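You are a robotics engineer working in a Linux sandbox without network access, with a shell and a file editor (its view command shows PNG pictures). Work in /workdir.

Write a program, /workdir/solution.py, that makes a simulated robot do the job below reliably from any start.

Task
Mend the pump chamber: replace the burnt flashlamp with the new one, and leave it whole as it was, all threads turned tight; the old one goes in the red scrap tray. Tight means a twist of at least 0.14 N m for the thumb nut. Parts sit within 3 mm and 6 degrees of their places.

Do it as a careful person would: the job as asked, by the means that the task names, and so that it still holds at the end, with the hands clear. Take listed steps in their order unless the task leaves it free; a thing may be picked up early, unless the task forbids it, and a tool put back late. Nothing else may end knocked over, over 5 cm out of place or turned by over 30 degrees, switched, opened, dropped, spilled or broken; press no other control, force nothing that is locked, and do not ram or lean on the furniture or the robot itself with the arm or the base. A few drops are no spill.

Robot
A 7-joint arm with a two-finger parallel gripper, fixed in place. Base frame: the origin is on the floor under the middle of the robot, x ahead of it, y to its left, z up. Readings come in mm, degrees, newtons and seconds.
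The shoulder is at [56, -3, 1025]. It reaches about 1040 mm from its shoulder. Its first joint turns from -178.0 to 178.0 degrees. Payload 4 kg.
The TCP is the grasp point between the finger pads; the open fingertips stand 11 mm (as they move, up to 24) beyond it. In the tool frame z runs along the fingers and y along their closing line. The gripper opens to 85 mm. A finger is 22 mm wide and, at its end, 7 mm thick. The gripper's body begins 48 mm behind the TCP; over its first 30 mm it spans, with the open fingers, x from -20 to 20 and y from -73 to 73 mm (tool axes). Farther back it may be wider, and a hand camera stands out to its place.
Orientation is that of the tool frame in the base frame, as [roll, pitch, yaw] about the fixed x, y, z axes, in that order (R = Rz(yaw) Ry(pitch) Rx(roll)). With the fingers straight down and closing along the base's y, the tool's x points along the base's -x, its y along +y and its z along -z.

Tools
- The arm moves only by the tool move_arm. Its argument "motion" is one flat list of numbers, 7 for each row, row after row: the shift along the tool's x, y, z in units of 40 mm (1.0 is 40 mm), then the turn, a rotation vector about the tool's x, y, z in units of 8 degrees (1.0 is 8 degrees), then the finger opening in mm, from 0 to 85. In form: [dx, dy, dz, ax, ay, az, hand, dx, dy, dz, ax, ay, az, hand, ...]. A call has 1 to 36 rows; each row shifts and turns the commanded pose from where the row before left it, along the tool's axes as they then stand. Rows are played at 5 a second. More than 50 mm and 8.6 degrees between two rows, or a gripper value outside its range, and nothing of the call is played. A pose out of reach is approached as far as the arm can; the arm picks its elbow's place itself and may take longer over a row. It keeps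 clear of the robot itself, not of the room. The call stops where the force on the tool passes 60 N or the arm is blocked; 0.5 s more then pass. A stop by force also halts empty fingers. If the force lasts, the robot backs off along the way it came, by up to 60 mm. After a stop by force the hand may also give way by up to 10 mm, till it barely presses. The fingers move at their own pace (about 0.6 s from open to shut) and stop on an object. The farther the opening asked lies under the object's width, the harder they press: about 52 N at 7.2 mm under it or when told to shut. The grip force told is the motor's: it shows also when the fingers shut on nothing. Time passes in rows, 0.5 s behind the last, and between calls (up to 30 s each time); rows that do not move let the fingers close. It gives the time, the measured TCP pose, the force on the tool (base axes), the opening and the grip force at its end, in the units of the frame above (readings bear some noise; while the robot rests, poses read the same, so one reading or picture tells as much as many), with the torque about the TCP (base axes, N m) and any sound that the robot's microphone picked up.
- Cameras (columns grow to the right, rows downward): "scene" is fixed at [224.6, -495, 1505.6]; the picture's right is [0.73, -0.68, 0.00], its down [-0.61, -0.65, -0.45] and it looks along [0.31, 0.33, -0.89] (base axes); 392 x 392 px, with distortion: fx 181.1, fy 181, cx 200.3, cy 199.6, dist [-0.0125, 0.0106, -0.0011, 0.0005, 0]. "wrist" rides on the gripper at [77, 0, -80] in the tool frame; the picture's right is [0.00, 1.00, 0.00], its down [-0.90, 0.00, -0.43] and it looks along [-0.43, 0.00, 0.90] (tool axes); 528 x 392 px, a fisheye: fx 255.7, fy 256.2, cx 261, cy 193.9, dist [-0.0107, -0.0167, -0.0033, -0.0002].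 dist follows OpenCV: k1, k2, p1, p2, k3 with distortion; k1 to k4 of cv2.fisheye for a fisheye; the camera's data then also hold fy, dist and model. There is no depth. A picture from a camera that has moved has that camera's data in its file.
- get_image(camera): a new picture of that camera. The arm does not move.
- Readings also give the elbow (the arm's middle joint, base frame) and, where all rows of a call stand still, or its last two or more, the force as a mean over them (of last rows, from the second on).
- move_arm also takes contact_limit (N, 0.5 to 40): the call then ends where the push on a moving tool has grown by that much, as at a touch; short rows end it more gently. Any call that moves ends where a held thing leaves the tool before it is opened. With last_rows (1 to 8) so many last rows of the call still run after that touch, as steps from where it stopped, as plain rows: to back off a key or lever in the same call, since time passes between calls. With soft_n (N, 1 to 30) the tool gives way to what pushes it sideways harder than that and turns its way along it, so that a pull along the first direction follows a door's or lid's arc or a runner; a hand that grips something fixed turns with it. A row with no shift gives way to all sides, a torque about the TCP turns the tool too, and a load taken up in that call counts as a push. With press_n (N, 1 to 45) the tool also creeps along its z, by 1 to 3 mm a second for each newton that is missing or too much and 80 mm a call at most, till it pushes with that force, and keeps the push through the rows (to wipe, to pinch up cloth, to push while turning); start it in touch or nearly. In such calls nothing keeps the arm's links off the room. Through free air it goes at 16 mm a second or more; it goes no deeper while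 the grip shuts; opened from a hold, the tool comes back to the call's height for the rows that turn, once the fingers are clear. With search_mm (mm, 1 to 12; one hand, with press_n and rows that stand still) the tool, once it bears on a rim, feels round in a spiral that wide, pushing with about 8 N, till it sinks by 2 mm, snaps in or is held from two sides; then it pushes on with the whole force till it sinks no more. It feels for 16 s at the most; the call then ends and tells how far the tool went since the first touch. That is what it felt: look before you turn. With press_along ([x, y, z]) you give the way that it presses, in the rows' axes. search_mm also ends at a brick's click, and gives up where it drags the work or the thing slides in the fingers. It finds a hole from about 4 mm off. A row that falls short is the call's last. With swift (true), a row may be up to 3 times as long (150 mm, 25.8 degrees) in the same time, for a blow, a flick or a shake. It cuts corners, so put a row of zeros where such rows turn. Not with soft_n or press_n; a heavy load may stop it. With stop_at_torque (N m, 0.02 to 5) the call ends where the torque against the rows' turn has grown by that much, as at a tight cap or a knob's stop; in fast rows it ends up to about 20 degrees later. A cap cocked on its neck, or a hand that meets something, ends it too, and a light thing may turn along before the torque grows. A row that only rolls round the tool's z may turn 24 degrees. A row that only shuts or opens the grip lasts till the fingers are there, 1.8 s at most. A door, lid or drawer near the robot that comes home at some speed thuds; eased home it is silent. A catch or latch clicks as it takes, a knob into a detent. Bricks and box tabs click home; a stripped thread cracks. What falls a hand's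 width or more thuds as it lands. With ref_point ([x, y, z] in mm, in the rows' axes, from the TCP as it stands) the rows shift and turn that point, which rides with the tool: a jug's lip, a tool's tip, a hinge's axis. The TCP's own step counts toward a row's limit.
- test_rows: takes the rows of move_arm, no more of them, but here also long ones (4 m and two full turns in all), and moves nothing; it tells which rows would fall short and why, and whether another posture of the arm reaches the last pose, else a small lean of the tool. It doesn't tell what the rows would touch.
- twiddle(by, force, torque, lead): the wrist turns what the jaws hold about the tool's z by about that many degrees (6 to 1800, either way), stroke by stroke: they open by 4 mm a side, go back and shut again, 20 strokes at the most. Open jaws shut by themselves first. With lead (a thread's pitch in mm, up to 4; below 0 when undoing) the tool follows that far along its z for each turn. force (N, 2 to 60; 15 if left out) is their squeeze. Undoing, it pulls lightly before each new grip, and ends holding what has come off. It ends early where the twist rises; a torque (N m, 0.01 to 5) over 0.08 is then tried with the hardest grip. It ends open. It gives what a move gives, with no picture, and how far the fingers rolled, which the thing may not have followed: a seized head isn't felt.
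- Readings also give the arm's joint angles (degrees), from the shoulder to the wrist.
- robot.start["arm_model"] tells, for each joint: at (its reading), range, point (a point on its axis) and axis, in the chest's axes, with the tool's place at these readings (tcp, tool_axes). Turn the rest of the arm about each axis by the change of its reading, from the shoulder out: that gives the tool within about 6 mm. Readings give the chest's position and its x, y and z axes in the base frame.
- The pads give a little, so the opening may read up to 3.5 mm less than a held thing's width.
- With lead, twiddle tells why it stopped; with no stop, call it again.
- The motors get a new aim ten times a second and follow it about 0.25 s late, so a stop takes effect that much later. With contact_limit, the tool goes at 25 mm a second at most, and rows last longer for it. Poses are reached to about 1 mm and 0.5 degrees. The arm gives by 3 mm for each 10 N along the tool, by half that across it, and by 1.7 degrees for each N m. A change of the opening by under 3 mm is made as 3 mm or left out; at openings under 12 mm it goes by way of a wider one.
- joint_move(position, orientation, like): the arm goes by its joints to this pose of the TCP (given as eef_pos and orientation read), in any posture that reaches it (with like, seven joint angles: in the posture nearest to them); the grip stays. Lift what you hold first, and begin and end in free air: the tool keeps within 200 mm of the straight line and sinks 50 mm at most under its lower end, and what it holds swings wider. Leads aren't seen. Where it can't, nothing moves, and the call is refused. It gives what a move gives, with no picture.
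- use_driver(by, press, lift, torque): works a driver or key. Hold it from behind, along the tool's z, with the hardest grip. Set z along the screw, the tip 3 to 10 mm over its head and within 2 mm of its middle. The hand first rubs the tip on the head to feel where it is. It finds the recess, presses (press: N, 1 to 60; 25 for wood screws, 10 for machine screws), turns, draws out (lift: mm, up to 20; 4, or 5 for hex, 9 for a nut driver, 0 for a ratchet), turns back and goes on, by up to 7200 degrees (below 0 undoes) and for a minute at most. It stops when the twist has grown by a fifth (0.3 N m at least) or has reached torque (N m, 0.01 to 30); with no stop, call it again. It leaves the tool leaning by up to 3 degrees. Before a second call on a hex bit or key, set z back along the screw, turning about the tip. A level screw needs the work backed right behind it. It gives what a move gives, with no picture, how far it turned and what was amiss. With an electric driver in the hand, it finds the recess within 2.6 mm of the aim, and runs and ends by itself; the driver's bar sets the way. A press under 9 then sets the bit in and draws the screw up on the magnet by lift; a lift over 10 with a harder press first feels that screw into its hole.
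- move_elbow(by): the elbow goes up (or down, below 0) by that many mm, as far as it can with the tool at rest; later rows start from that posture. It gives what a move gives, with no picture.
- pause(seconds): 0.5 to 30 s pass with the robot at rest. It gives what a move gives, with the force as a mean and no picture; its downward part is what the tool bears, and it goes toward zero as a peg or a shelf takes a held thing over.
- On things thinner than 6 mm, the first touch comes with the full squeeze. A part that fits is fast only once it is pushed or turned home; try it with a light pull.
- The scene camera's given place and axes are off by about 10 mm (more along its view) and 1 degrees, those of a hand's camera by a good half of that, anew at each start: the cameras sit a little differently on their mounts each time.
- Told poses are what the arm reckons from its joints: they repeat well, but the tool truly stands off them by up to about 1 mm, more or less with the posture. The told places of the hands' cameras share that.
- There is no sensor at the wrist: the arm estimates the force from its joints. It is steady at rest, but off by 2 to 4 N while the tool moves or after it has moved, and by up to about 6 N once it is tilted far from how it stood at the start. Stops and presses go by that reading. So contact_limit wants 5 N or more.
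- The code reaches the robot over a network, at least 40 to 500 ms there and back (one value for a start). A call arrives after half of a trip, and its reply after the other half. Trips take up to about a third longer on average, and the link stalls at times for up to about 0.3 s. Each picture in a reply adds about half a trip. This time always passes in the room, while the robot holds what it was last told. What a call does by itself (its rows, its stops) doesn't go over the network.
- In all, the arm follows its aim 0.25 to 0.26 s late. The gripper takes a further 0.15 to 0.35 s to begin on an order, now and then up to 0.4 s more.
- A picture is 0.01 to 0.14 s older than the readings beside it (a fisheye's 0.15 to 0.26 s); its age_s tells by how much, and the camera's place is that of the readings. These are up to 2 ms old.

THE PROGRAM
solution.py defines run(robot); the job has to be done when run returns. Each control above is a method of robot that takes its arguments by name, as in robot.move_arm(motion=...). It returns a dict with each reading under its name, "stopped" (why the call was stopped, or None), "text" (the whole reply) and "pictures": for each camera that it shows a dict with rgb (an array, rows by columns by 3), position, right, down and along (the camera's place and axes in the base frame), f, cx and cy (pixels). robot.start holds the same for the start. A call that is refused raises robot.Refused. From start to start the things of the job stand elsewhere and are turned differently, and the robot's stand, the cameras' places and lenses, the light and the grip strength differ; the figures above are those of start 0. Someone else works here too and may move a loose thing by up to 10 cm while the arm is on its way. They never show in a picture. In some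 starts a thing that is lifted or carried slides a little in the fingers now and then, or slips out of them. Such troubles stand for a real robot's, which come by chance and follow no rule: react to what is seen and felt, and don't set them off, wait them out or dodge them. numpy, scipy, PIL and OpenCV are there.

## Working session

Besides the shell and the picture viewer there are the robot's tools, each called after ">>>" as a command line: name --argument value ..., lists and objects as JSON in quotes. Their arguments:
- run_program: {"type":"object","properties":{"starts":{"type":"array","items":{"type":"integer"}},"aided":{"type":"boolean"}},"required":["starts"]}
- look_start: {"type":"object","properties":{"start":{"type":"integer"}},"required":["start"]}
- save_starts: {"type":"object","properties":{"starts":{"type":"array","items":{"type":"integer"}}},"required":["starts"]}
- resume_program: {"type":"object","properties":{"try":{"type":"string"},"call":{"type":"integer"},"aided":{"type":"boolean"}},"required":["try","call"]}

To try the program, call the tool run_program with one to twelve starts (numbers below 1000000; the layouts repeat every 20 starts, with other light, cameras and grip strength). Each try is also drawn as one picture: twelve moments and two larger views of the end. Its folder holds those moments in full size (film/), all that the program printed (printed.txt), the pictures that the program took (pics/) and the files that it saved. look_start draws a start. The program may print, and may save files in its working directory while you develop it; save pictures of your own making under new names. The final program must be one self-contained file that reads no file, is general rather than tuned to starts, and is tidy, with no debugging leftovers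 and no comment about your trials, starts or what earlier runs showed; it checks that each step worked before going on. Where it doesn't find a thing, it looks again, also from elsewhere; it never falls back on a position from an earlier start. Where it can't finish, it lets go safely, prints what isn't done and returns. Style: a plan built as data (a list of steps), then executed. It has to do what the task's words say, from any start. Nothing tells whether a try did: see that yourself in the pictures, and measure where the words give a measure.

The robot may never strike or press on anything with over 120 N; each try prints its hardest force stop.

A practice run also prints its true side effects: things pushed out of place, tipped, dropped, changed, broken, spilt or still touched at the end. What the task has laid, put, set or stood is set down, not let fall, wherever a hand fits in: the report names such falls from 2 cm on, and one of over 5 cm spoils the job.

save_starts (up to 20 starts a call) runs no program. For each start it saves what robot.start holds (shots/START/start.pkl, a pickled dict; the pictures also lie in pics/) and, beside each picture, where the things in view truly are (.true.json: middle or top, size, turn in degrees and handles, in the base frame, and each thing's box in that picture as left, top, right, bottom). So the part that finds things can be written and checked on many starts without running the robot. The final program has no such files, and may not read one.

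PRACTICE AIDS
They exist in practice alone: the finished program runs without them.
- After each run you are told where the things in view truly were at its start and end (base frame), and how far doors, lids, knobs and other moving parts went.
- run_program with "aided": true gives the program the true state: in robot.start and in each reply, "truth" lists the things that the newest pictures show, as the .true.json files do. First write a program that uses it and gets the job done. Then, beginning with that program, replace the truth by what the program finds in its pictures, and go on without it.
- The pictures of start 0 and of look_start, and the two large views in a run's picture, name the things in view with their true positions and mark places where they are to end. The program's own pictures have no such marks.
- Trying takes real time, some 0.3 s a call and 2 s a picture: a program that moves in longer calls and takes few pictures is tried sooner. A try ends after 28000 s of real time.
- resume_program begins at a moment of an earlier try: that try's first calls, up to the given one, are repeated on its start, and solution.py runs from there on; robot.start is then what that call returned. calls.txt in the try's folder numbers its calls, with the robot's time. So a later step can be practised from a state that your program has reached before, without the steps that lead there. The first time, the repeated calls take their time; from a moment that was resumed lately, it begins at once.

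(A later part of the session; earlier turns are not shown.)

```bash
cd /workdir; sed -n 640,790p runs/026_start305/log.txt | cut -c1-210 | grep -v "fit .*find_level share 0.[0-3]" | head -130
```

```text
  pic 112_put_on-newlamp_fetch-reach_for-approach-confirm
  fit reach_for.approach.confirm.fit share 0.83 step [0.2 -0.1 0.1 0.0 0.0 -0.1] at [548.7 -338.4 926.0] yaw 87.6 
    fetch.reach_for.pick_up.set_fingers 988.6 [548.4 -339.1 946.4] [179.8 -0.3 -92.5] F [1 1 -1] w 9.6 26.7  
  pic 113_put_on-newlamp_put_on-fetch-reach_for-pick_up
  fit fetch.reach_for.pick_up.fit share 0.73 step [0.1 0.2 -0.0 -0.0 -0.0 0.0] at [548.2 -338.4 926.0] yaw 87.5 
    fetch.reach_for.pick_up.go 990.4 [548.7 -339.1 955.8] [179.9 -0.3 -92.5] F [0 0 -2] w 9.6 26.4  
    put_on.insert.cross_to 991.6 [548.7 -339.1 966.1] [179.9 -0.3 -92.5] F [-0 0 -2] w 9.6 27.2  
    put_on.insert.cross_to 997.0 [600.9 -59.9 978.5] [179.9 0.1 -90.5] F [-1 1 -0] w 9.6 26.7  
    put_on.insert.cross_to 998.5 [644.8 -59.8 999.8] [179.9 -0.4 -90.0] F [-0 1 -0] w 18.9 0.0  
    put_on.insert.cross_to.set_fingers 999.9 [644.8 -59.6 999.9] [179.9 -0.4 -90.0] F [-0 1 -0] w 5.8 0.1  
!!! INJECTED put_on-newlamp row 23 of 27 [644.8 -59.6 999.9]
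!!! TROUBLE put_on-newlamp injected
    view_from_above.look_from.travel.cross_to 1001.2 [644.5 -59.9 1037.0] [179.9 -0.4 -90.0] F [-1 -0 -1] w 5.8 0.1  
    view_from_above.look_from.travel.cross_to 1005.2 [585.1 -2.4 1087.4] [180.0 -25.3 -0.3] F [-0 -0 -0] w 5.8 0.1  
    view_from_above.look_from.travel.set_fingers 1007.0 [585.2 -2.5 1087.2] [-179.9 -25.3 -0.3] F [-0 -0 -0] w 85.1 0.0  
  pic 114_put_on-newlamp_find_level-survey-view_from_above-look_from
        truth ('new flashlamp', (618.0, -60.0, 906.0), -90.0, 12)
    view_from_above.look_from.travel.cross_to 1009.0 [585.4 -104.0 1086.4] [-179.8 -24.8 -11.2] F [-0 1 -0] w 85.1 0.0  
  pic 115_put_on-newlamp_find_level-survey-view_from_above-look_from
  fit reach_for.search.find_level.fit share 0.35 step [1.1 -3.6 -3.4 -0.0 5.3 2.3] at [618.2 -81.9 903.3] yaw 90.3 
  fit reach_for.search.find_level.fit share 0.11 step [7.4 -1.4 3.3 -0.0 -3.2 -1.0] at [677.7 -29.5 960.0] yaw 91.0 
  fit reach_for.search.find_level.fit share 0.25 step [-10.0 2.5 -0.3 -0.0 -1.7 -0.2] at [625.8 -141.2 906.5] yaw 99.8 
  fit reach_for.search.find_level.fit share 0.05 step [-0.9 4.6 21.7 0.0 1.6 -2.6] at [684.0 -25.9 938.5] yaw 89.4 
  fit reach_for.search.find_level.fit share 0.30 step [0.5 -10.7 27.3 -0.0 -11.3 -6.3] at [541.3 -102.0 994.1] yaw 85.6 
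  fit reach_for.search.find_level.fit share 0.02 step [17.6 -15.4 39.1 0.0 26.1 11.3] at [530.6 -15.9 965.9] yaw 100.1 
  fit reach_for.search.find_level.fit share 0.25 step [7.6 -0.8 -4.7 0.0 3.7 3.0] at [610.6 34.8 902.1] yaw 99.0 
  fit reach_for.search.find_level.fit share 0.05 step [-1.8 -3.5 -7.4 0.0 10.8 -5.2] at [574.7 62.5 959.4] yaw 170.8 
  fit reach_for.search.find_level.fit share 0.36 step [-2.5 -3.9 -4.0 -0.0 -4.8 0.7] at [648.5 -61.4 975.5] yaw 90.7 
    view_from_above.look_from.travel.cross_to 1012.9 [514.8 -50.9 1086.9] [179.9 -25.1 -6.5] F [-0 -0 -0] w 85.1 0.0  
  pic 116_put_on-newlamp_find_level-survey-view_from_above-look_from
  fit reach_for.search.find_level.fit share 0.84 step [-0.8 -1.6 -1.0 0.0 0.8 -2.2] at [618.2 -59.7 905.7] yaw 89.8 
  fit reach_for.search.find_level.fit share 0.26 step [-1.7 1.8 9.8 -0.0 1.0 1.6] at [630.7 -114.6 926.6] yaw 89.6 
  fit reach_for.search.find_level.fit share 0.30 step [7.3 2.1 -1.2 0.0 -4.0 -0.4] at [625.8 18.7 905.6] yaw 79.6 
  fit reach_for.search.find_level.fit share 0.05 step [5.7 -3.3 -1.0 0.0 2.4 -3.0] at [687.7 -21.1 925.8] yaw 89.0 
  fit reach_for.search.find_level.fit share 0.27 step [-2.6 -7.1 -7.2 0.0 -13.8 7.0] at [679.8 -39.2 939.6] yaw 99.1 
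  fit reach_for.search.find_level.fit share 0.27 step [-4.5 5.9 20.1 -0.0 -0.9 -1.7] at [630.8 -7.6 926.9] yaw 90.3 
  fit reach_for.search.find_level.fit share 0.19 step [6.3 -2.3 5.2 -0.0 9.4 2.6] at [525.1 -4.7 951.9] yaw 90.6 
  fit reach_for.search.find_level.fit share 0.30 step [0.4 -3.1 -3.0 0.0 -3.1 0.2] at [609.7 -155.0 903.7] yaw 80.2 
  fit reach_for.search.find_level.fit share 0.37 step [3.2 -7.0 -20.6 -0.0 0.9 -0.6] at [651.5 -55.7 958.9] yaw 89.4 
    fetch.reach_for.travel.cross_to 1022.2 [599.3 -55.8 1047.4] [162.0 -0.6 -89.6] F [0 2 -1] w 85.1 0.1  
    fetch.reach_for.travel.set_fingers 1024.1 [599.3 -55.9 1047.4] [162.0 -0.6 -89.6] F [0 2 -0] w 19.2 0.0  
    fetch.reach_for.travel.go 1025.1 [599.3 -55.9 1047.4] [162.0 -0.6 -89.6] F [0 2 -0] w 19.2 0.0  ['out of reach, approached as far as the arm can: row 1 (row 1: joint 6 at its end (1 is at the shoulder); sho
    fetch.reach_for.travel.go 1026.7 [627.3 -58.4 978.5] [159.9 0.0 -89.9] F [0 1 -2] w 19.2 0.1  
  pic 117_put_on-newlamp_put_on-fetch-reach_for
  fit fetch.reach_for.take_stock.fit share 0.50 step [-0.1 -0.2 0.6 0.0 -0.0 -0.0] at [500.5 -58.9 925.4] yaw 90.0 
  fit fetch.reach_for.take_stock.fit share 0.93 step [-0.2 -0.5 0.9 0.0 0.0 -0.1] at [578.1 -62.5 921.6] yaw 89.7 
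  fit fetch.reach_for.take_stock.fit share 0.74 step [0.1 -0.2 -0.0 0.0 -0.0 -0.3] at [573.3 28.5 914.8] yaw 89.1 
  fit fetch.reach_for.take_stock.fit share 1.00 step [-0.0 0.2 0.3 -0.0 0.0 -0.2] at [572.2 -134.6 915.1] yaw 89.7 
  pic 118_put_on-newlamp_reach_for-approach-there-confirm
  fit approach.there.confirm.fit share 0.67 step [-0.9 0.1 -0.2 -0.0 0.0 0.1] at [618.1 -60.6 906.7] yaw 90.0 
    fetch.reach_for.approach.go 1029.8 [632.2 -59.5 957.8] [160.1 0.0 -90.0] F [-1 1 0] w 19.2 0.0 stopped in row 7: the force on the tool changed by as much as was asked; the commanded pos 
    fetch.reach_for.approach.go 1031.5 [639.3 -60.3 980.0] [161.3 0.2 -90.5] F [0 2 -0] w 19.2 0.1  
    view_from_above.look_from.travel.cross_to 1032.5 [639.2 -60.3 980.1] [161.3 0.2 -90.5] F [0 2 -0] w 19.2 0.1  ['out of reach, approached as far as the arm can: row 1 (row 1: joint 6 at its end (1 is at the 
    view_from_above.look_from.travel.cross_to 1033.9 [616.4 -58.1 1024.0] [161.8 0.0 -90.5] F [-0 1 -1] w 19.2 0.0  ['out of reach, approached as far as the arm can: row 3 (row 3: joint 6 at its end (1 is at th
    look_from.travel.cross_to.unwind 1036.4 [605.1 -57.9 1180.8] [-179.8 0.1 -90.5] F [0 1 -1] w 19.2 0.1  
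    travel.cross_to.unwind.swing_to 1041.5 [537.7 -49.9 1180.7] [-179.9 -25.0 -6.2] F [0 -0 -1] w 19.2 0.1  
    view_from_above.look_from.travel.cross_to 1043.3 [557.7 -3.7 1110.3] [179.9 -25.0 -0.1] F [-1 -1 0] w 19.2 0.1  
    view_from_above.look_from.travel.set_fingers 1045.0 [557.8 -4.1 1110.2] [179.9 -25.0 -0.2] F [-1 -1 0] w 85.1 0.2  
    view_from_above.look_from.travel.go 1046.2 [557.7 -4.2 1087.0] [179.9 -25.0 -0.2] F [0 -0 -1] w 85.1 0.0  
  pic 119_put_on-newlamp_find_level-survey-view_from_above-look_from
    view_from_above.look_from.travel.cross_to 1048.1 [559.1 -104.5 1086.7] [-179.9 -25.0 -12.0] F [-1 -0 1] w 85.1 0.0  
  pic 120_put_on-newlamp_find_level-survey-view_from_above-look_from
  fit reach_for.search.find_level.fit share 0.25 step [0.3 -2.6 -0.5 -0.0 -0.6 -1.9] at [618.6 -38.3 906.3] yaw 90.1 
  fit reach_for.search.find_level.fit share 0.35 step [-2.0 -2.5 1.3 0.0 11.2 -2.5] at [608.3 -104.8 958.1] yaw 81.5 
  fit reach_for.search.find_level.fit share 0.30 step [-2.2 -9.4 30.0 -0.0 14.1 5.6] at [537.3 -13.2 996.8] yaw 93.7 
  fit reach_for.search.find_level.fit share 0.41 step [-8.4 5.2 -6.3 0.0 0.9 0.4] at [553.7 68.6 950.5] yaw 0.4 
  fit reach_for.search.find_level.fit share 0.12 step [2.7 -8.9 -12.8 0.0 -5.7 0.4] at [676.9 -41.6 954.0] yaw 92.4 
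  fit reach_for.search.find_level.fit share 0.09 step [-1.3 1.4 7.6 -0.0 5.0 -0.0] at [680.6 -87.8 944.3] yaw 88.0 
  fit reach_for.search.find_level.fit share 0.27 step [8.3 2.2 1.3 0.0 5.1 -3.3] at [627.3 22.0 908.1] yaw 76.7 
  fit reach_for.search.find_level.fit share 0.09 step [-3.7 6.5 19.7 0.0 -4.4 0.0] at [687.7 -102.5 926.5] yaw 92.0 
  fit reach_for.search.find_level.fit share 0.89 step [0.5 -1.4 -1.7 -0.0 -0.6 0.2] at [618.8 -60.1 904.6] yaw 90.0 
    fetch.reach_for.travel.cross_to 1055.6 [614.8 -25.0 1044.4] [163.7 0.4 -90.0] F [-0 1 -0] w 85.1 0.0  ['out of reach, approached as far as the arm can: row 16 (row 16: joint 6 at its end (1 is at the should
    fetch.reach_for.travel.set_fingers 1057.1 [614.6 -24.9 1044.0] [163.5 0.5 -90.0] F [-1 1 -0] w 28.2 0.0  
    fetch.reach_for.travel.go 1058.7 [640.6 -24.8 977.8] [162.1 0.9 -90.0] F [0 1 -2] w 28.2 0.0  
  pic 121_put_on-newlamp_reach_for-approach-there-confirm
  fit approach.there.confirm.fit share 0.48 step [-0.4 1.5 0.4 0.0 -0.0 -0.2] at [617.5 -60.5 905.5] yaw 89.7 
    fetch.reach_for.approach.go 1061.5 [632.6 -24.9 954.3] [162.8 0.4 -90.3] F [0 2 0] w 28.2 0.1 stopped in row 8: the force on the tool changed by as much as was asked; the commanded pos 
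    fetch.reach_for.approach.go 1063.1 [638.9 -25.4 974.5] [162.7 0.4 -90.4] F [-2 2 -0] w 28.2 0.1  
    view_from_above.look_from.travel.cross_to 1064.5 [618.3 -24.5 1032.4] [162.8 0.4 -90.4] F [-1 1 -1] w 28.2 0.0  ['out of reach, approached as far as the arm can: row 3 (row 3: joint 6 at its end (1 is at th
    view_from_above.look_from.travel.cross_to 1065.4 [615.2 -24.5 1040.9] [163.2 0.2 -90.4] F [0 2 -2] w 28.2 0.1  ['out of reach, approached as far as the arm can: row 1 (row 1: joint 6 at its end (1 is at the
    view_from_above.look_from.travel.cross_to 1069.9 [556.6 -3.9 1086.6] [-179.6 -25.2 -0.6] F [-0 -1 0] w 28.2 0.0  
    view_from_above.look_from.travel.set_fingers 1071.7 [556.7 -3.5 1087.3] [-179.6 -25.3 -0.6] F [0 -0 1] w 85.1 0.0  
  pic 122_put_on-newlamp_find_level-survey-view_from_above-look_from
    view_from_above.look_from.travel.cross_to 1073.6 [559.4 -104.8 1086.2] [-180.0 -25.0 -11.7] F [-1 0 -1] w 85.1 0.0  
  pic 123_put_on-newlamp_find_level-survey-view_from_above-look_from
  fit reach_for.search.find_level.fit share 0.28 step [0.0 -3.2 -6.2 0.0 4.1 -2.3] at [618.7 -38.4 900.5] yaw 89.7 
  fit reach_for.search.find_level.fit share 0.32 step [-1.5 -2.1 3.1 0.0 10.7 -2.5] at [607.5 -104.2 959.9] yaw 81.5 
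  fit reach_for.search.find_level.fit share 0.40 step [-6.7 4.4 -5.3 0.0 0.1 -0.3] at [552.8 67.9 951.5] yaw -0.3 
  fit reach_for.search.find_level.fit share 0.19 step [2.1 -10.0 -15.5 -0.0 -3.2 -0.6] at [677.4 -42.1 951.2] yaw 91.4 
  fit reach_for.search.find_level.fit share 0.36 step [-4.1 -8.8 28.3 -0.0 8.8 4.1] at [536.2 -14.9 995.1] yaw 92.1 
  fit reach_for.search.find_level.fit share 0.06 step [-2.6 0.6 5.8 -0.0 4.6 0.1] at [680.9 -89.1 942.6] yaw 88.1 
  fit reach_for.search.find_level.fit share 0.16 step [6.6 1.9 0.1 -0.0 -1.7 -2.2] at [626.7 18.3 906.9] yaw 77.8 
  fit reach_for.search.find_level.fit share 0.08 step [2.7 6.3 19.3 0.0 -0.7 2.5] at [687.3 -93.6 926.1] yaw 90.5 
  fit reach_for.search.find_level.fit share 0.93 step [0.5 -0.8 -0.0 0.0 0.3 0.2] at [618.3 -60.0 905.2] yaw 90.1 
    fetch.reach_for.travel.cross_to 1080.9 [607.8 -75.3 1046.2] [163.4 0.2 -89.9] F [-1 2 -2] w 85.1 0.0  ['out of reach, approached as far as the arm can: row 16 (row 16: joint 6 at its end (1 is at the should
    fetch.reach_for.travel.cross_to 1082.5 [600.2 -73.1 1044.6] [162.2 0.1 -89.8] F [-1 2 -1] w 85.1 0.0  
    fetch.reach_for.travel.set_fingers 1084.0 [600.3 -73.1 1044.4] [162.2 0.1 -89.8] F [-1 2 -1] w 28.2 0.1  
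    fetch.reach_for.travel.go 1085.6 [625.9 -76.9 976.7] [159.7 0.4 -89.8] F [0 1 -0] w 28.2 0.1  
  pic 124_put_on-newlamp_reach_for-approach-there-confirm
  fit approach.there.confirm.fit share 0.54 step [-0.2 0.8 0.2 0.0 -0.0 -0.1] at [617.6 -60.2 905.6] yaw 89.9 
    fetch.reach_for.approach.go 1088.4 [633.2 -77.2 957.7] [160.8 0.1 -90.3] F [-2 1 1] w 28.2 0.1 stopped in row 8: the force on the tool changed by as much as was asked; the commanded pos 
    fetch.reach_for.approach.go 1090.1 [638.2 -77.3 977.5] [161.4 -0.1 -90.2] F [-1 2 -1] w 28.2 0.0  
    view_from_above.look_from.travel.cross_to 1091.1 [636.7 -77.8 986.7] [161.9 -0.2 -90.2] F [-1 1 -1] w 28.2 0.1  ['out of reach, approached as far as the arm can: row 1 (row 1: joint 6 at its end (1 is at th
    view_from_above.look_from.travel.cross_to 1092.4 [616.6 -75.8 1026.4] [162.6 0.1 -90.2] F [-1 1 -2] w 28.2 0.1  ['out of reach, approached as far as the arm can: row 2 (row 2: joint 6 at its end (1 is at th
    look_from.travel.cross_to.unwind 1095.0 [603.9 -74.1 1180.8] [180.0 -0.3 -90.3] F [-0 1 -2] w 28.2 0.1  
    travel.cross_to.unwind.swing_to 1099.9 [535.3 -65.1 1181.1] [-179.8 -24.9 -8.1] F [0 0 -0] w 28.2 0.0  
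    view_from_above.look_from.travel.cross_to 1101.7 [557.4 -3.3 1110.0] [179.5 -25.0 -0.2] F [-1 0 0] w 28.2 0.0  
    view_from_above.look_from.travel.set_fingers 1103.2 [557.6 -3.4 1109.8] [179.6 -25.0 -0.1] F [-2 -0 -0] w 84.8 0.0  
    view_from_above.look_from.travel.go 1104.4 [557.2 -4.3 1086.2] [-179.9 -25.1 -0.4] F [-1 -0 0] w 84.8 0.1  
  pic 125_put_on-newlamp_find_level-survey-view_from_above-look_from
    view_from_above.look_from.travel.cross_to 1106.4 [559.4 -103.6 1087.2] [-179.9 -25.2 -11.8] F [-0 -0 0] w 84.8 0.1  
  pic 126_put_on-newlamp_find_level-survey-view_from_above-look_from
  fit reach_for.search.find_level.fit share 0.25 step [1.2 -2.6 -0.1 0.0 0.8 -2.0] at [618.2 -38.9 906.7] yaw 90.0 
  fit reach_for.search.find_level.fit share 0.33 step [-6.6 -2.3 -8.3 -0.0 -1.5 -2.8] at [611.2 -157.0 898.5] yaw 81.2 
  fit reach_for.search.find_level.fit share 0.31 step [-5.5 -9.7 31.6 0.0 7.1 3.8] at [537.1 -16.0 998.4] yaw 91.9 
  fit reach_for.search.find_level.fit share 0.32 step [0.5 1.0 11.6 0.0 -7.7 1.2] at [666.6 -43.7 978.4] yaw 93.2 
  fit reach_for.search.find_level.fit share 0.12 step [0.9 -0.5 3.0 -0.0 1.6 1.3] at [682.2 -85.2 939.8] yaw 89.3 
  fit reach_for.search.find_level.fit share 0.04 step [1.4 4.3 13.1 0.0 6.0 1.0] at [627.3 -96.6 949.9] yaw 89.0 
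  fit reach_for.search.find_level.fit share 0.11 step [2.7 5.3 17.2 0.0 -2.4 3.1] at [688.5 -95.3 923.9] yaw 91.1 
  fit reach_for.search.find_level.fit share 0.39 step [-8.6 1.3 2.4 0.0 -0.2 -0.3] at [553.0 69.1 949.1] yaw -0.3 
  fit reach_for.search.find_level.fit share 0.92 step [-0.2 -1.2 -0.9 0.0 0.6 -0.2] at [618.5 -60.4 904.4] yaw 90.0 
    fetch.reach_for.travel.cross_to 1114.6 [604.7 -91.5 1045.4] [163.2 -0.4 -90.5] F [1 2 -1] w 84.8 0.1  
    fetch.reach_for.travel.set_fingers 1116.3 [604.7 -91.5 1045.2] [163.2 -0.4 -90.5] F [1 2 -1] w 28.2 0.0  
    fetch.reach_for.travel.go 1117.3 [604.7 -91.5 1045.2] [163.2 -0.4 -90.5] F [1 2 -1] w 28.2 0.0  ['out of reach, approached as far as the arm can: row 1 (row 1: joint 6 at its end (1 is at the shoulder); sho
    fetch.reach_for.travel.go 1118.8 [633.2 -94.7 977.3] [161.8 0.0 -90.0] F [-0 1 -1] w 28.2 0.0  
  pic 127_put_on-newlamp_reach_for-approach-there-confirm
  fit approach.there.confirm.fit share 0.47 step [0.2 1.2 0.1 0.0 -0.1 0.0] at [617.4 -60.1 904.9] yaw 90.0 
    fetch.reach_for.approach.go 1121.6 [632.5 -95.6 954.4] [162.5 -0.5 -89.9] F [0 1 -1] w 28.2 0.3 stopped in row 8: the force on the tool changed by as much as was asked; the commanded pos 
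    fetch.reach_for.approach.go 1123.2 [638.9 -95.7 975.0] [162.4 -0.6 -89.9] F [0 0 -1] w 28.2 0.1  
    view_from_above.look_from.travel.cross_to 1124.7 [609.8 -91.7 1036.9] [162.7 -0.6 -89.9] F [1 1 -2] w 28.2 0.0  ['out of reach, approached as far as the arm can: row 3 (row 3: joint 6 at its end (1 is at th
```

```bash
cd /workdir; sed -n 1415,1500p runs/026_start305/log.txt | cut -c1-230; cat dev/mont.py; cat dev/cases.py
```

```text
    fetch.reach_for.travel.go 1855.2 [629.4 -23.3 979.0] [159.6 0.0 -90.4] F [0 2 -0] w 19.2 0.0  
  pic 208_put_on-newlamp_reach_for-approach-there-confirm
  fit approach.there.confirm.fit share 0.53 step [-0.3 -0.0 -0.4 0.0 0.1 0.3] at [619.7 -60.1 906.4] yaw 89.9 
    fetch.reach_for.approach.go 1857.9 [633.9 -23.3 958.8] [160.1 -0.2 -89.9] F [1 1 -0] w 19.5 0.0 stopped in row 7: the force on the tool changed by as much as was asked; the commanded pos 
    fetch.reach_for.approach.go 1859.6 [640.6 -24.1 980.1] [161.3 0.0 -89.9] F [-1 2 -1] w 19.2 0.0  
!!! TROUBLE put_on-newlamp the fingers do not get round the new lamp
    view_from_above.look_from.travel.cross_to 1860.5 [640.6 -24.1 980.2] [161.3 0.0 -89.9] F [-1 2 -1] w 19.2 0.0  ['out of reach, approached as far as the arm can: row 1 (row 1: joint 6 at its end (1 is at the shoulder); short by
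    view_from_above.look_from.travel.cross_to 1861.7 [621.2 -23.0 1016.5] [161.6 0.1 -89.9] F [0 1 -1] w 19.2 0.0  ['out of reach, approached as far as the arm can: row 2 (row 2: joint 6 at its end (1 is at the shoulder); short by
    look_from.travel.cross_to.unwind 1864.5 [608.3 -22.7 1181.0] [179.8 -0.1 -90.0] F [1 0 -1] w 19.2 0.0  
    travel.cross_to.unwind.swing_to 1869.8 [539.7 -20.1 1181.1] [-179.9 -24.8 -2.6] F [1 -2 -1] w 19.2 0.0  
    view_from_above.look_from.travel.cross_to 1871.3 [560.4 -2.3 1130.9] [179.9 -25.2 -0.3] F [0 -1 -0] w 19.2 0.1  
    view_from_above.look_from.travel.set_fingers 1873.1 [560.0 -3.5 1130.7] [179.9 -25.2 -0.3] F [0 -0 -0] w 85.1 0.2  
    view_from_above.look_from.travel.go 1874.4 [559.2 -3.3 1086.1] [179.9 -25.0 -0.3] F [0 0 1] w 85.1 0.0  
  pic 209_put_on-newlamp_find_level-survey-view_from_above-look_from
    view_from_above.look_from.travel.cross_to 1876.5 [561.6 -104.7 1087.1] [180.0 -25.1 -11.7] F [0 0 -0] w 85.1 0.0  
  pic 210_put_on-newlamp_find_level-survey-view_from_above-look_from
  fit reach_for.search.find_level.fit share 0.35 step [1.6 -1.8 6.3 0.0 6.4 -3.1] at [619.5 -38.5 913.1] yaw 88.9 
  fit reach_for.search.find_level.fit share 0.30 step [-4.8 -10.5 33.8 0.0 15.1 5.7] at [536.0 -11.3 990.6] yaw 93.8 
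  fit reach_for.search.find_level.fit share 0.17 step [-1.5 0.4 7.0 0.0 10.7 -2.4] at [673.3 -83.6 963.8] yaw 85.5 
  fit reach_for.search.find_level.fit share 0.04 step [-2.3 5.5 18.5 -0.0 -0.5 -1.9] at [684.3 -26.6 935.3] yaw 90.1 
  fit reach_for.search.find_level.fit share 0.39 step [-7.9 4.5 -5.5 0.0 0.4 0.1] at [553.8 68.4 951.2] yaw 0.1 
  fit reach_for.search.find_level.fit share 0.20 step [-9.2 2.9 3.0 0.0 1.6 1.5] at [630.5 -113.2 929.7] yaw 89.5 
  fit reach_for.search.find_level.fit share 0.00 step [9.3 -2.6 6.8 0.0 2.1 2.1] at [514.6 -26.9 913.6] yaw 90.1 
  fit reach_for.search.find_level.fit share 0.23 step [-0.7 -0.8 9.1 -0.0 -3.6 0.8] at [610.4 -151.0 915.9] yaw 80.8 
  fit reach_for.search.find_level.fit share 0.80 step [0.4 -0.7 -0.9 0.0 0.9 -0.8] at [620.1 -59.7 905.3] yaw 89.5 
    fetch.reach_for.travel.cross_to 1885.3 [594.9 -86.8 1047.1] [162.0 -1.3 -90.1] F [2 1 -1] w 85.1 0.0  
    fetch.reach_for.travel.set_fingers 1887.4 [595.0 -86.8 1046.9] [161.9 -1.3 -90.1] F [2 1 -1] w 28.5 0.0  
    fetch.reach_for.travel.go 1888.4 [602.8 -89.4 1033.6] [161.5 -1.1 -90.6] F [2 1 -3] w 28.5 0.3  ['out of reach, approached as far as the arm can: row 1 (row 1: joint 6 at its end (1 is at the shoulder); short by 10.0 mm and 2.
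    fetch.reach_for.travel.go 1889.7 [625.2 -91.6 976.9] [159.9 -1.2 -90.6] F [0 1 -1] w 28.5 0.1  
  pic 211_put_on-newlamp_put_on-fetch-reach_for
  fit fetch.reach_for.take_stock.fit share 0.46 step [-0.6 1.4 0.5 -0.0 0.0 0.1] at [499.6 -59.0 925.2] yaw 90.0 
  fit fetch.reach_for.take_stock.fit share 0.92 step [-0.5 -0.1 0.5 0.0 0.0 -0.2] at [591.0 -62.6 921.3] yaw 88.0 
  fit fetch.reach_for.take_stock.fit share 0.22 step [2.0 1.4 -0.0 0.0 -0.0 -1.5] at [572.6 29.9 914.8] yaw 87.6 
  fit fetch.reach_for.take_stock.fit share 0.84 step [-0.1 0.5 0.1 -0.0 0.0 -0.0] at [571.8 -134.6 914.9] yaw 90.0 
  pic 212_put_on-newlamp_reach_for-approach-there-confirm
  fit approach.there.confirm.fit share 0.58 step [-1.0 0.7 0.3 0.0 -0.1 0.8] at [619.5 -60.7 905.8] yaw 90.2 
    fetch.reach_for.approach.go 1893.0 [632.8 -94.2 957.7] [160.3 -0.5 -90.1] F [2 2 -0] w 28.8 1.3 stopped in row 8: the force on the tool changed by as much as was asked; the commanded pos 
    fetch.reach_for.approach.go 1894.3 [636.2 -94.1 970.1] [160.5 -0.6 -90.0] F [0 1 -2] w 28.5 0.0  ['out of reach, approached as far as the arm can: row 3 (row 3: joint 6 at its end (1 is at the shoulder); short by 8.0 mm and 0.
    fetch.reach_for.approach.go 1895.3 [636.4 -94.3 972.1] [160.5 -0.6 -90.1] F [0 1 -2] w 28.5 0.0  ['out of reach, approached as far as the arm can: row 1 (row 1: joint 6 at its end (1 is at the shoulder); short by 8.0 mm and 0.
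    fetch.reach_for.approach.go 1896.2 [636.5 -93.1 974.2] [161.0 -0.7 -90.0] F [1 -0 -2] w 28.5 0.1  ['out of reach, approached as far as the arm can: row 1 (row 1: joint 6 at its end (1 is at the shoulder); short by 6.0 mm and 0
!!! TROUBLE put_on-newlamp a place is out of reach
    fetch.reach_for.travel.go 1898.6 [625.2 -93.8 978.9] [160.1 -0.4 -90.0] F [0 -0 -2] w 28.5 0.0  
  pic 213_put_on-newlamp_put_on-fetch-reach_for
  fit fetch.reach_for.take_stock.fit share 0.46 step [0.3 -0.8 0.3 -0.0 0.0 0.0] at [500.3 -58.8 925.1] yaw 90.0 
  fit fetch.reach_for.take_stock.fit share 0.86 step [-0.1 -0.6 0.2 -0.0 -0.0 0.2] at [591.6 -62.6 921.0] yaw 88.2 
  fit fetch.reach_for.take_stock.fit share 0.25 step [0.7 0.8 -0.0 -0.0 0.0 0.1] at [573.2 28.6 914.8] yaw 89.1 
  fit fetch.reach_for.take_stock.fit share 0.82 step [0.1 -0.5 0.1 -0.0 0.0 -0.3] at [572.3 -134.5 914.9] yaw 89.7 
  pic 214_put_on-newlamp_reach_for-approach-there-confirm
  fit approach.there.confirm.fit share 0.61 step [-0.1 0.2 0.5 0.0 -0.2 0.0] at [619.5 -60.7 906.4] yaw 90.1 
    fetch.reach_for.approach.go 1901.7 [631.7 -94.7 958.5] [160.2 -0.5 -89.8] F [0 1 2] w 28.5 0.0 stopped in row 7: the force on the tool changed by as much as was asked; the commanded pos 
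    fetch.reach_for.approach.go 1903.9 [637.0 -94.6 979.2] [161.4 -0.8 -89.9] F [0 0 -2] w 28.5 0.1  
    view_from_above.look_from.travel.cross_to 1904.8 [637.0 -94.7 979.1] [161.4 -0.8 -89.9] F [1 1 -2] w 28.5 0.1  ['out of reach, approached as far as the arm can: row 1 (row 1: joint 6 at its end (1 is at the shoulder); short by
    view_from_above.look_from.travel.cross_to 1906.4 [613.4 -92.4 1022.1] [161.6 -0.9 -89.9] F [1 3 -1] w 28.5 0.0  ['out of reach, approached as far as the arm can: row 3 (row 3: joint 6 at its end (1 is at the shoulder); short b
    look_from.travel.cross_to.unwind 1908.9 [600.9 -90.3 1181.0] [-179.7 0.2 -89.9] F [-0 0 -1] w 28.5 0.0  
    travel.cross_to.unwind.swing_to 1913.9 [533.8 -79.0 1180.7] [-179.8 -24.8 -9.5] F [0 -0 -1] w 28.5 0.1  
    view_from_above.look_from.travel.cross_to 1915.8 [559.9 -4.5 1109.9] [179.5 -25.3 -0.4] F [-0 -1 0] w 28.5 0.1  
    view_from_above.look_from.travel.set_fingers 1917.3 [559.9 -4.7 1110.2] [179.5 -25.3 -0.4] F [-0 -1 0] w 85.1 0.0  
    view_from_above.look_from.travel.go 1918.5 [558.9 -3.9 1086.6] [-179.8 -25.0 -0.7] F [0 -1 -0] w 85.1 0.1  
  pic 215_put_on-newlamp_find_level-survey-view_from_above-look_from
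    view_from_above.look_from.travel.cross_to 1920.5 [561.4 -104.4 1086.2] [-179.7 -24.9 -11.5] F [0 0 -0] w 85.1 0.0  
  pic 216_put_on-newlamp_find_level-survey-view_from_above-look_from
  fit reach_for.search.find_level.fit share 0.88 step [0.5 -2.3 -2.5 0.0 1.4 -2.6] at [619.8 -60.1 904.3] yaw 89.4 
  fit reach_for.search.find_level.fit share 0.28 step [-3.5 -7.6 21.5 0.0 11.6 4.9] at [535.1 -12.5 988.3] yaw 93.0 
  fit reach_for.search.find_level.fit share 0.39 step [-8.3 4.7 -6.1 0.0 -0.0 -0.4] at [553.2 68.0 950.7] yaw -0.4 
  fit reach_for.search.find_level.fit share 0.29 step [1.4 2.3 10.6 0.0 -7.8 1.2] at [667.2 -43.4 977.4] yaw 93.2 
  fit reach_for.search.find_level.fit share 0.06 step [2.0 0.9 7.0 -0.0 -2.3 -1.1] at [680.6 -32.7 943.8] yaw 90.9 
  fit reach_for.search.find_level.fit share 0.07 step [-3.3 7.8 23.3 -0.0 -0.7 -1.8] at [685.9 -26.2 930.1] yaw 90.2 
  fit reach_for.search.find_level.fit share 0.00 step [13.9 -3.1 9.2 0.0 2.4 2.1] at [515.1 -20.9 915.9] yaw 90.1 
  fit reach_for.search.find_level.fit share 0.10 step [-1.1 3.7 11.1 -0.0 6.2 1.1] at [627.8 -97.7 947.9] yaw 89.1 
  fit reach_for.search.find_level.fit share 0.86 step [0.6 -0.9 -1.8 0.0 0.6 -1.0] at [619.8 -60.1 904.4] yaw 89.4 
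    fetch.reach_for.travel.cross_to 1930.4 [601.0 -40.5 1048.5] [162.6 -0.3 -90.9] F [2 0 -1] w 85.1 0.0  
    fetch.reach_for.travel.set_fingers 1932.1 [601.1 -40.5 1048.3] [162.6 -0.3 -90.9] F [2 0 -1] w 19.2 0.1  
    fetch.reach_for.travel.go 1933.1 [601.1 -40.5 1048.3] [162.6 -0.3 -90.9] F [2 0 -1] w 19.2 0.1  ['out of reach, approached as far as the arm can: row 1 (row 1: joint 6 at its end (1 is at the shoulder); short by 27.0 mm and 3.
    fetch.reach_for.travel.go 1934.6 [629.3 -41.4 978.6] [160.0 0.0 -90.9] F [1 1 -1] w 19.2 0.2  
  pic 217_put_on-newlamp_reach_for-approach-there-confirm
  fit approach.there.confirm.fit share 0.55 step [-0.1 -0.1 -0.3 -0.0 0.1 0.5] at [619.8 -60.2 906.5] yaw 89.9 
    fetch.reach_for.approach.go 1937.2 [632.4 -41.5 959.5] [160.0 0.0 -90.4] F [0 1 -0] w 19.2 0.5 stopped in row 7: the force on the tool changed by as much as was asked; the commanded pos 
    fetch.reach_for.approach.go 1938.7 [636.4 -41.1 974.0] [160.2 0.1 -90.1] F [0 0 -2] w 19.2 0.1  ['out of reach, approached as far as the arm can: row 3 (row 3: joint 6 at its end (1 is at the shoulder); short by 7.0 mm and 0.0
    fetch.reach_for.approach.go 1939.6 [636.5 -41.2 975.3] [160.2 0.1 -90.1] F [0 0 -2] w 19.2 0.1  ['out of reach, approached as far as the arm can: row 1 (row 1: joint 6 at its end (1 is at the shoulder); short by 6.0 mm and 0.0
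    fetch.reach_for.approach.go 1940.6 [637.3 -41.6 976.8] [160.2 0.1 -90.1] F [-0 1 -2] w 19.2 0.1  ['out of reach, approached as far as the arm can: row 1 (row 1: joint 6 at its end (1 is at the shoulder); short by 5.0 mm and 0.
!!! TROUBLE put_on-newlamp a place is out of reach
=== STEP withdraw
    view_from_above.look_from.travel.cross_to 1941.8 [614.4 -40.5 1019.4] [161.2 -0.1 -90.1] F [1 1 -2] w 19.2 0.0  ['out of reach, approached as far as the arm can: row 2 (row 2: joint 6 at its end (1 is at the shoulder); short b
    view_from_above.look_from.travel.cross_to 1942.7 [610.9 -41.0 1029.0] [161.6 0.2 -90.1] F [2 1 -1] w 19.2 0.1  ['out of reach, approached as far as the arm can: row 1 (row 1: joint 6 at its end (1 is at the shoulder); short by
    look_from.travel.cross_to.unwind 1945.3 [608.0 -40.4 1181.2] [-179.9 -0.2 -90.3] F [1 -0 -0] w 19.2 0.1  
    travel.cross_to.unwind.swing_to 1950.5 [538.7 -35.3 1181.0] [179.9 -25.0 -4.3] F [1 -1 -0] w 19.2 0.1  
import sys, cv2, numpy as np
# usage: mont.py out cols scale files...
out, cols, sc = sys.argv[1], int(sys.argv[2]), float(sys.argv[3])
ims=[]
for f in sys.argv[4:]:
    crop=None
    if '@' in f: f,c=f.split('@'); crop=list(map(int,c.split(',')))
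    m=cv2.imread(f) if f.endswith('png') else np.ascontiguousarray(list(__import__('pickle').load(open(f,'rb'))['pictures'].values())[0]['rgb'][:,:,::-1])
    if crop: m=m[crop[1]:crop[3],crop[0]:crop[2]]
    m=cv2.resize(m,None,fx=sc,fy=sc,interpolation=cv2.INTER_CUBIC)
    cv2.putText(m,'/'.join(f.split('/')[-2:])[-30:],(4,14),0,0.45,(0,255,255),1)
    ims.append(m)
h=max(m.shape[0] for m in ims); w=max(m.shape[1] for m in ims)
rows=-(-len(ims)//cols)
W=np.zeros((h*rows,w*cols,3),np.uint8)
for i,m in enumerate(ims): W[i//cols*h:i//cols*h+m.shape[0], i%cols*w:i%cols*w+m.shape[1]]=m
cv2.imwrite(out,W)
import pickle,glob,re,ast,numpy as np,cv2,sys
import sol
from sol import *
def load(f):
    r=pickle.load(open(f,'rb')); tool=Pose(r['arm']['eef_pos'],Rotation.from_euler('xyz',r['arm']['orientation'],degrees=True).as_matrix())
    sh=Shot(r['pictures']['wrist'], r['mount'], tool, r['arm']['grip_width']); sh.truth=r.get('truth',[]); sh.name=f; sh.chamber=Pose(*r['chamber']) if 'chamber' in r else None
    return sh
def cases(pat='015'):
    for d in sorted(glob.glob(f'/workdir/runs/{pat}_*')):
        for l in open(d+'/log.txt'):
            if l.startswith('LIES'):
                name=l[5:l.index('{')].strip(); t=ast.literal_eval(l[l.index('{'):l.index('}')+1]); n=name.replace(' ','')
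                fr=np.array([float(v) for v in l[l.rindex('[')+1:-2].split()])
                wide=sorted(glob.glob(f'{d}/*_wide-{n}_take_off-view_from_above.pkl'))[:4]; close=sorted(glob.glob(f'{d}/*_close-{n}_take_off.pkl'))[:4]
                if len(close)==4: yield d[-3:],name,t,fr,wide,close
def tile(ims,cols,out='/workdir/m.png'):
    h=max(m.shape[0] for m in ims); w=max(m.shape[1] for m in ims); rows=-(-len(ims)//cols)
    W=np.zeros((h*rows,w*cols,3),np.uint8)
    for i,m in enumerate(ims): W[i//cols*h:i//cols*h+m.shape[0], i%cols*w:i%cols*w+m.shape[1]]=m
    cv2.imwrite(out,W)
def patch(sh,centre,mm,size=130,img=None,pts=None):
    c=sh.project(np.array(centre,float)); r=mm*255/np.linalg.norm(sh.camera.p-centre); k=size/(2*r)
    M=np.array([[k,0,size/2-k*c[0]],[0,k,size/2-k*c[1]]])
    im=cv2.warpAffine(np.clip(sh.rgb[:,:,::-1] if img is None else img,0,255).astype(np.uint8),M,(size,size),flags=cv2.INTER_CUBIC)
    for p,col in (pts or []): cv2.circle(im,tuple(np.round(M@[*p,1]).astype(int).tolist()),0,col,-1)
    return im
```

```bash
cd /workdir; d=runs/026_start305; python dev/mont.py m.png 2 1.3 $d/116_*.pkl $d/117_*.pkl $d/118_*.pkl $d/114_*.pkl
```

```text
(no output)
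```

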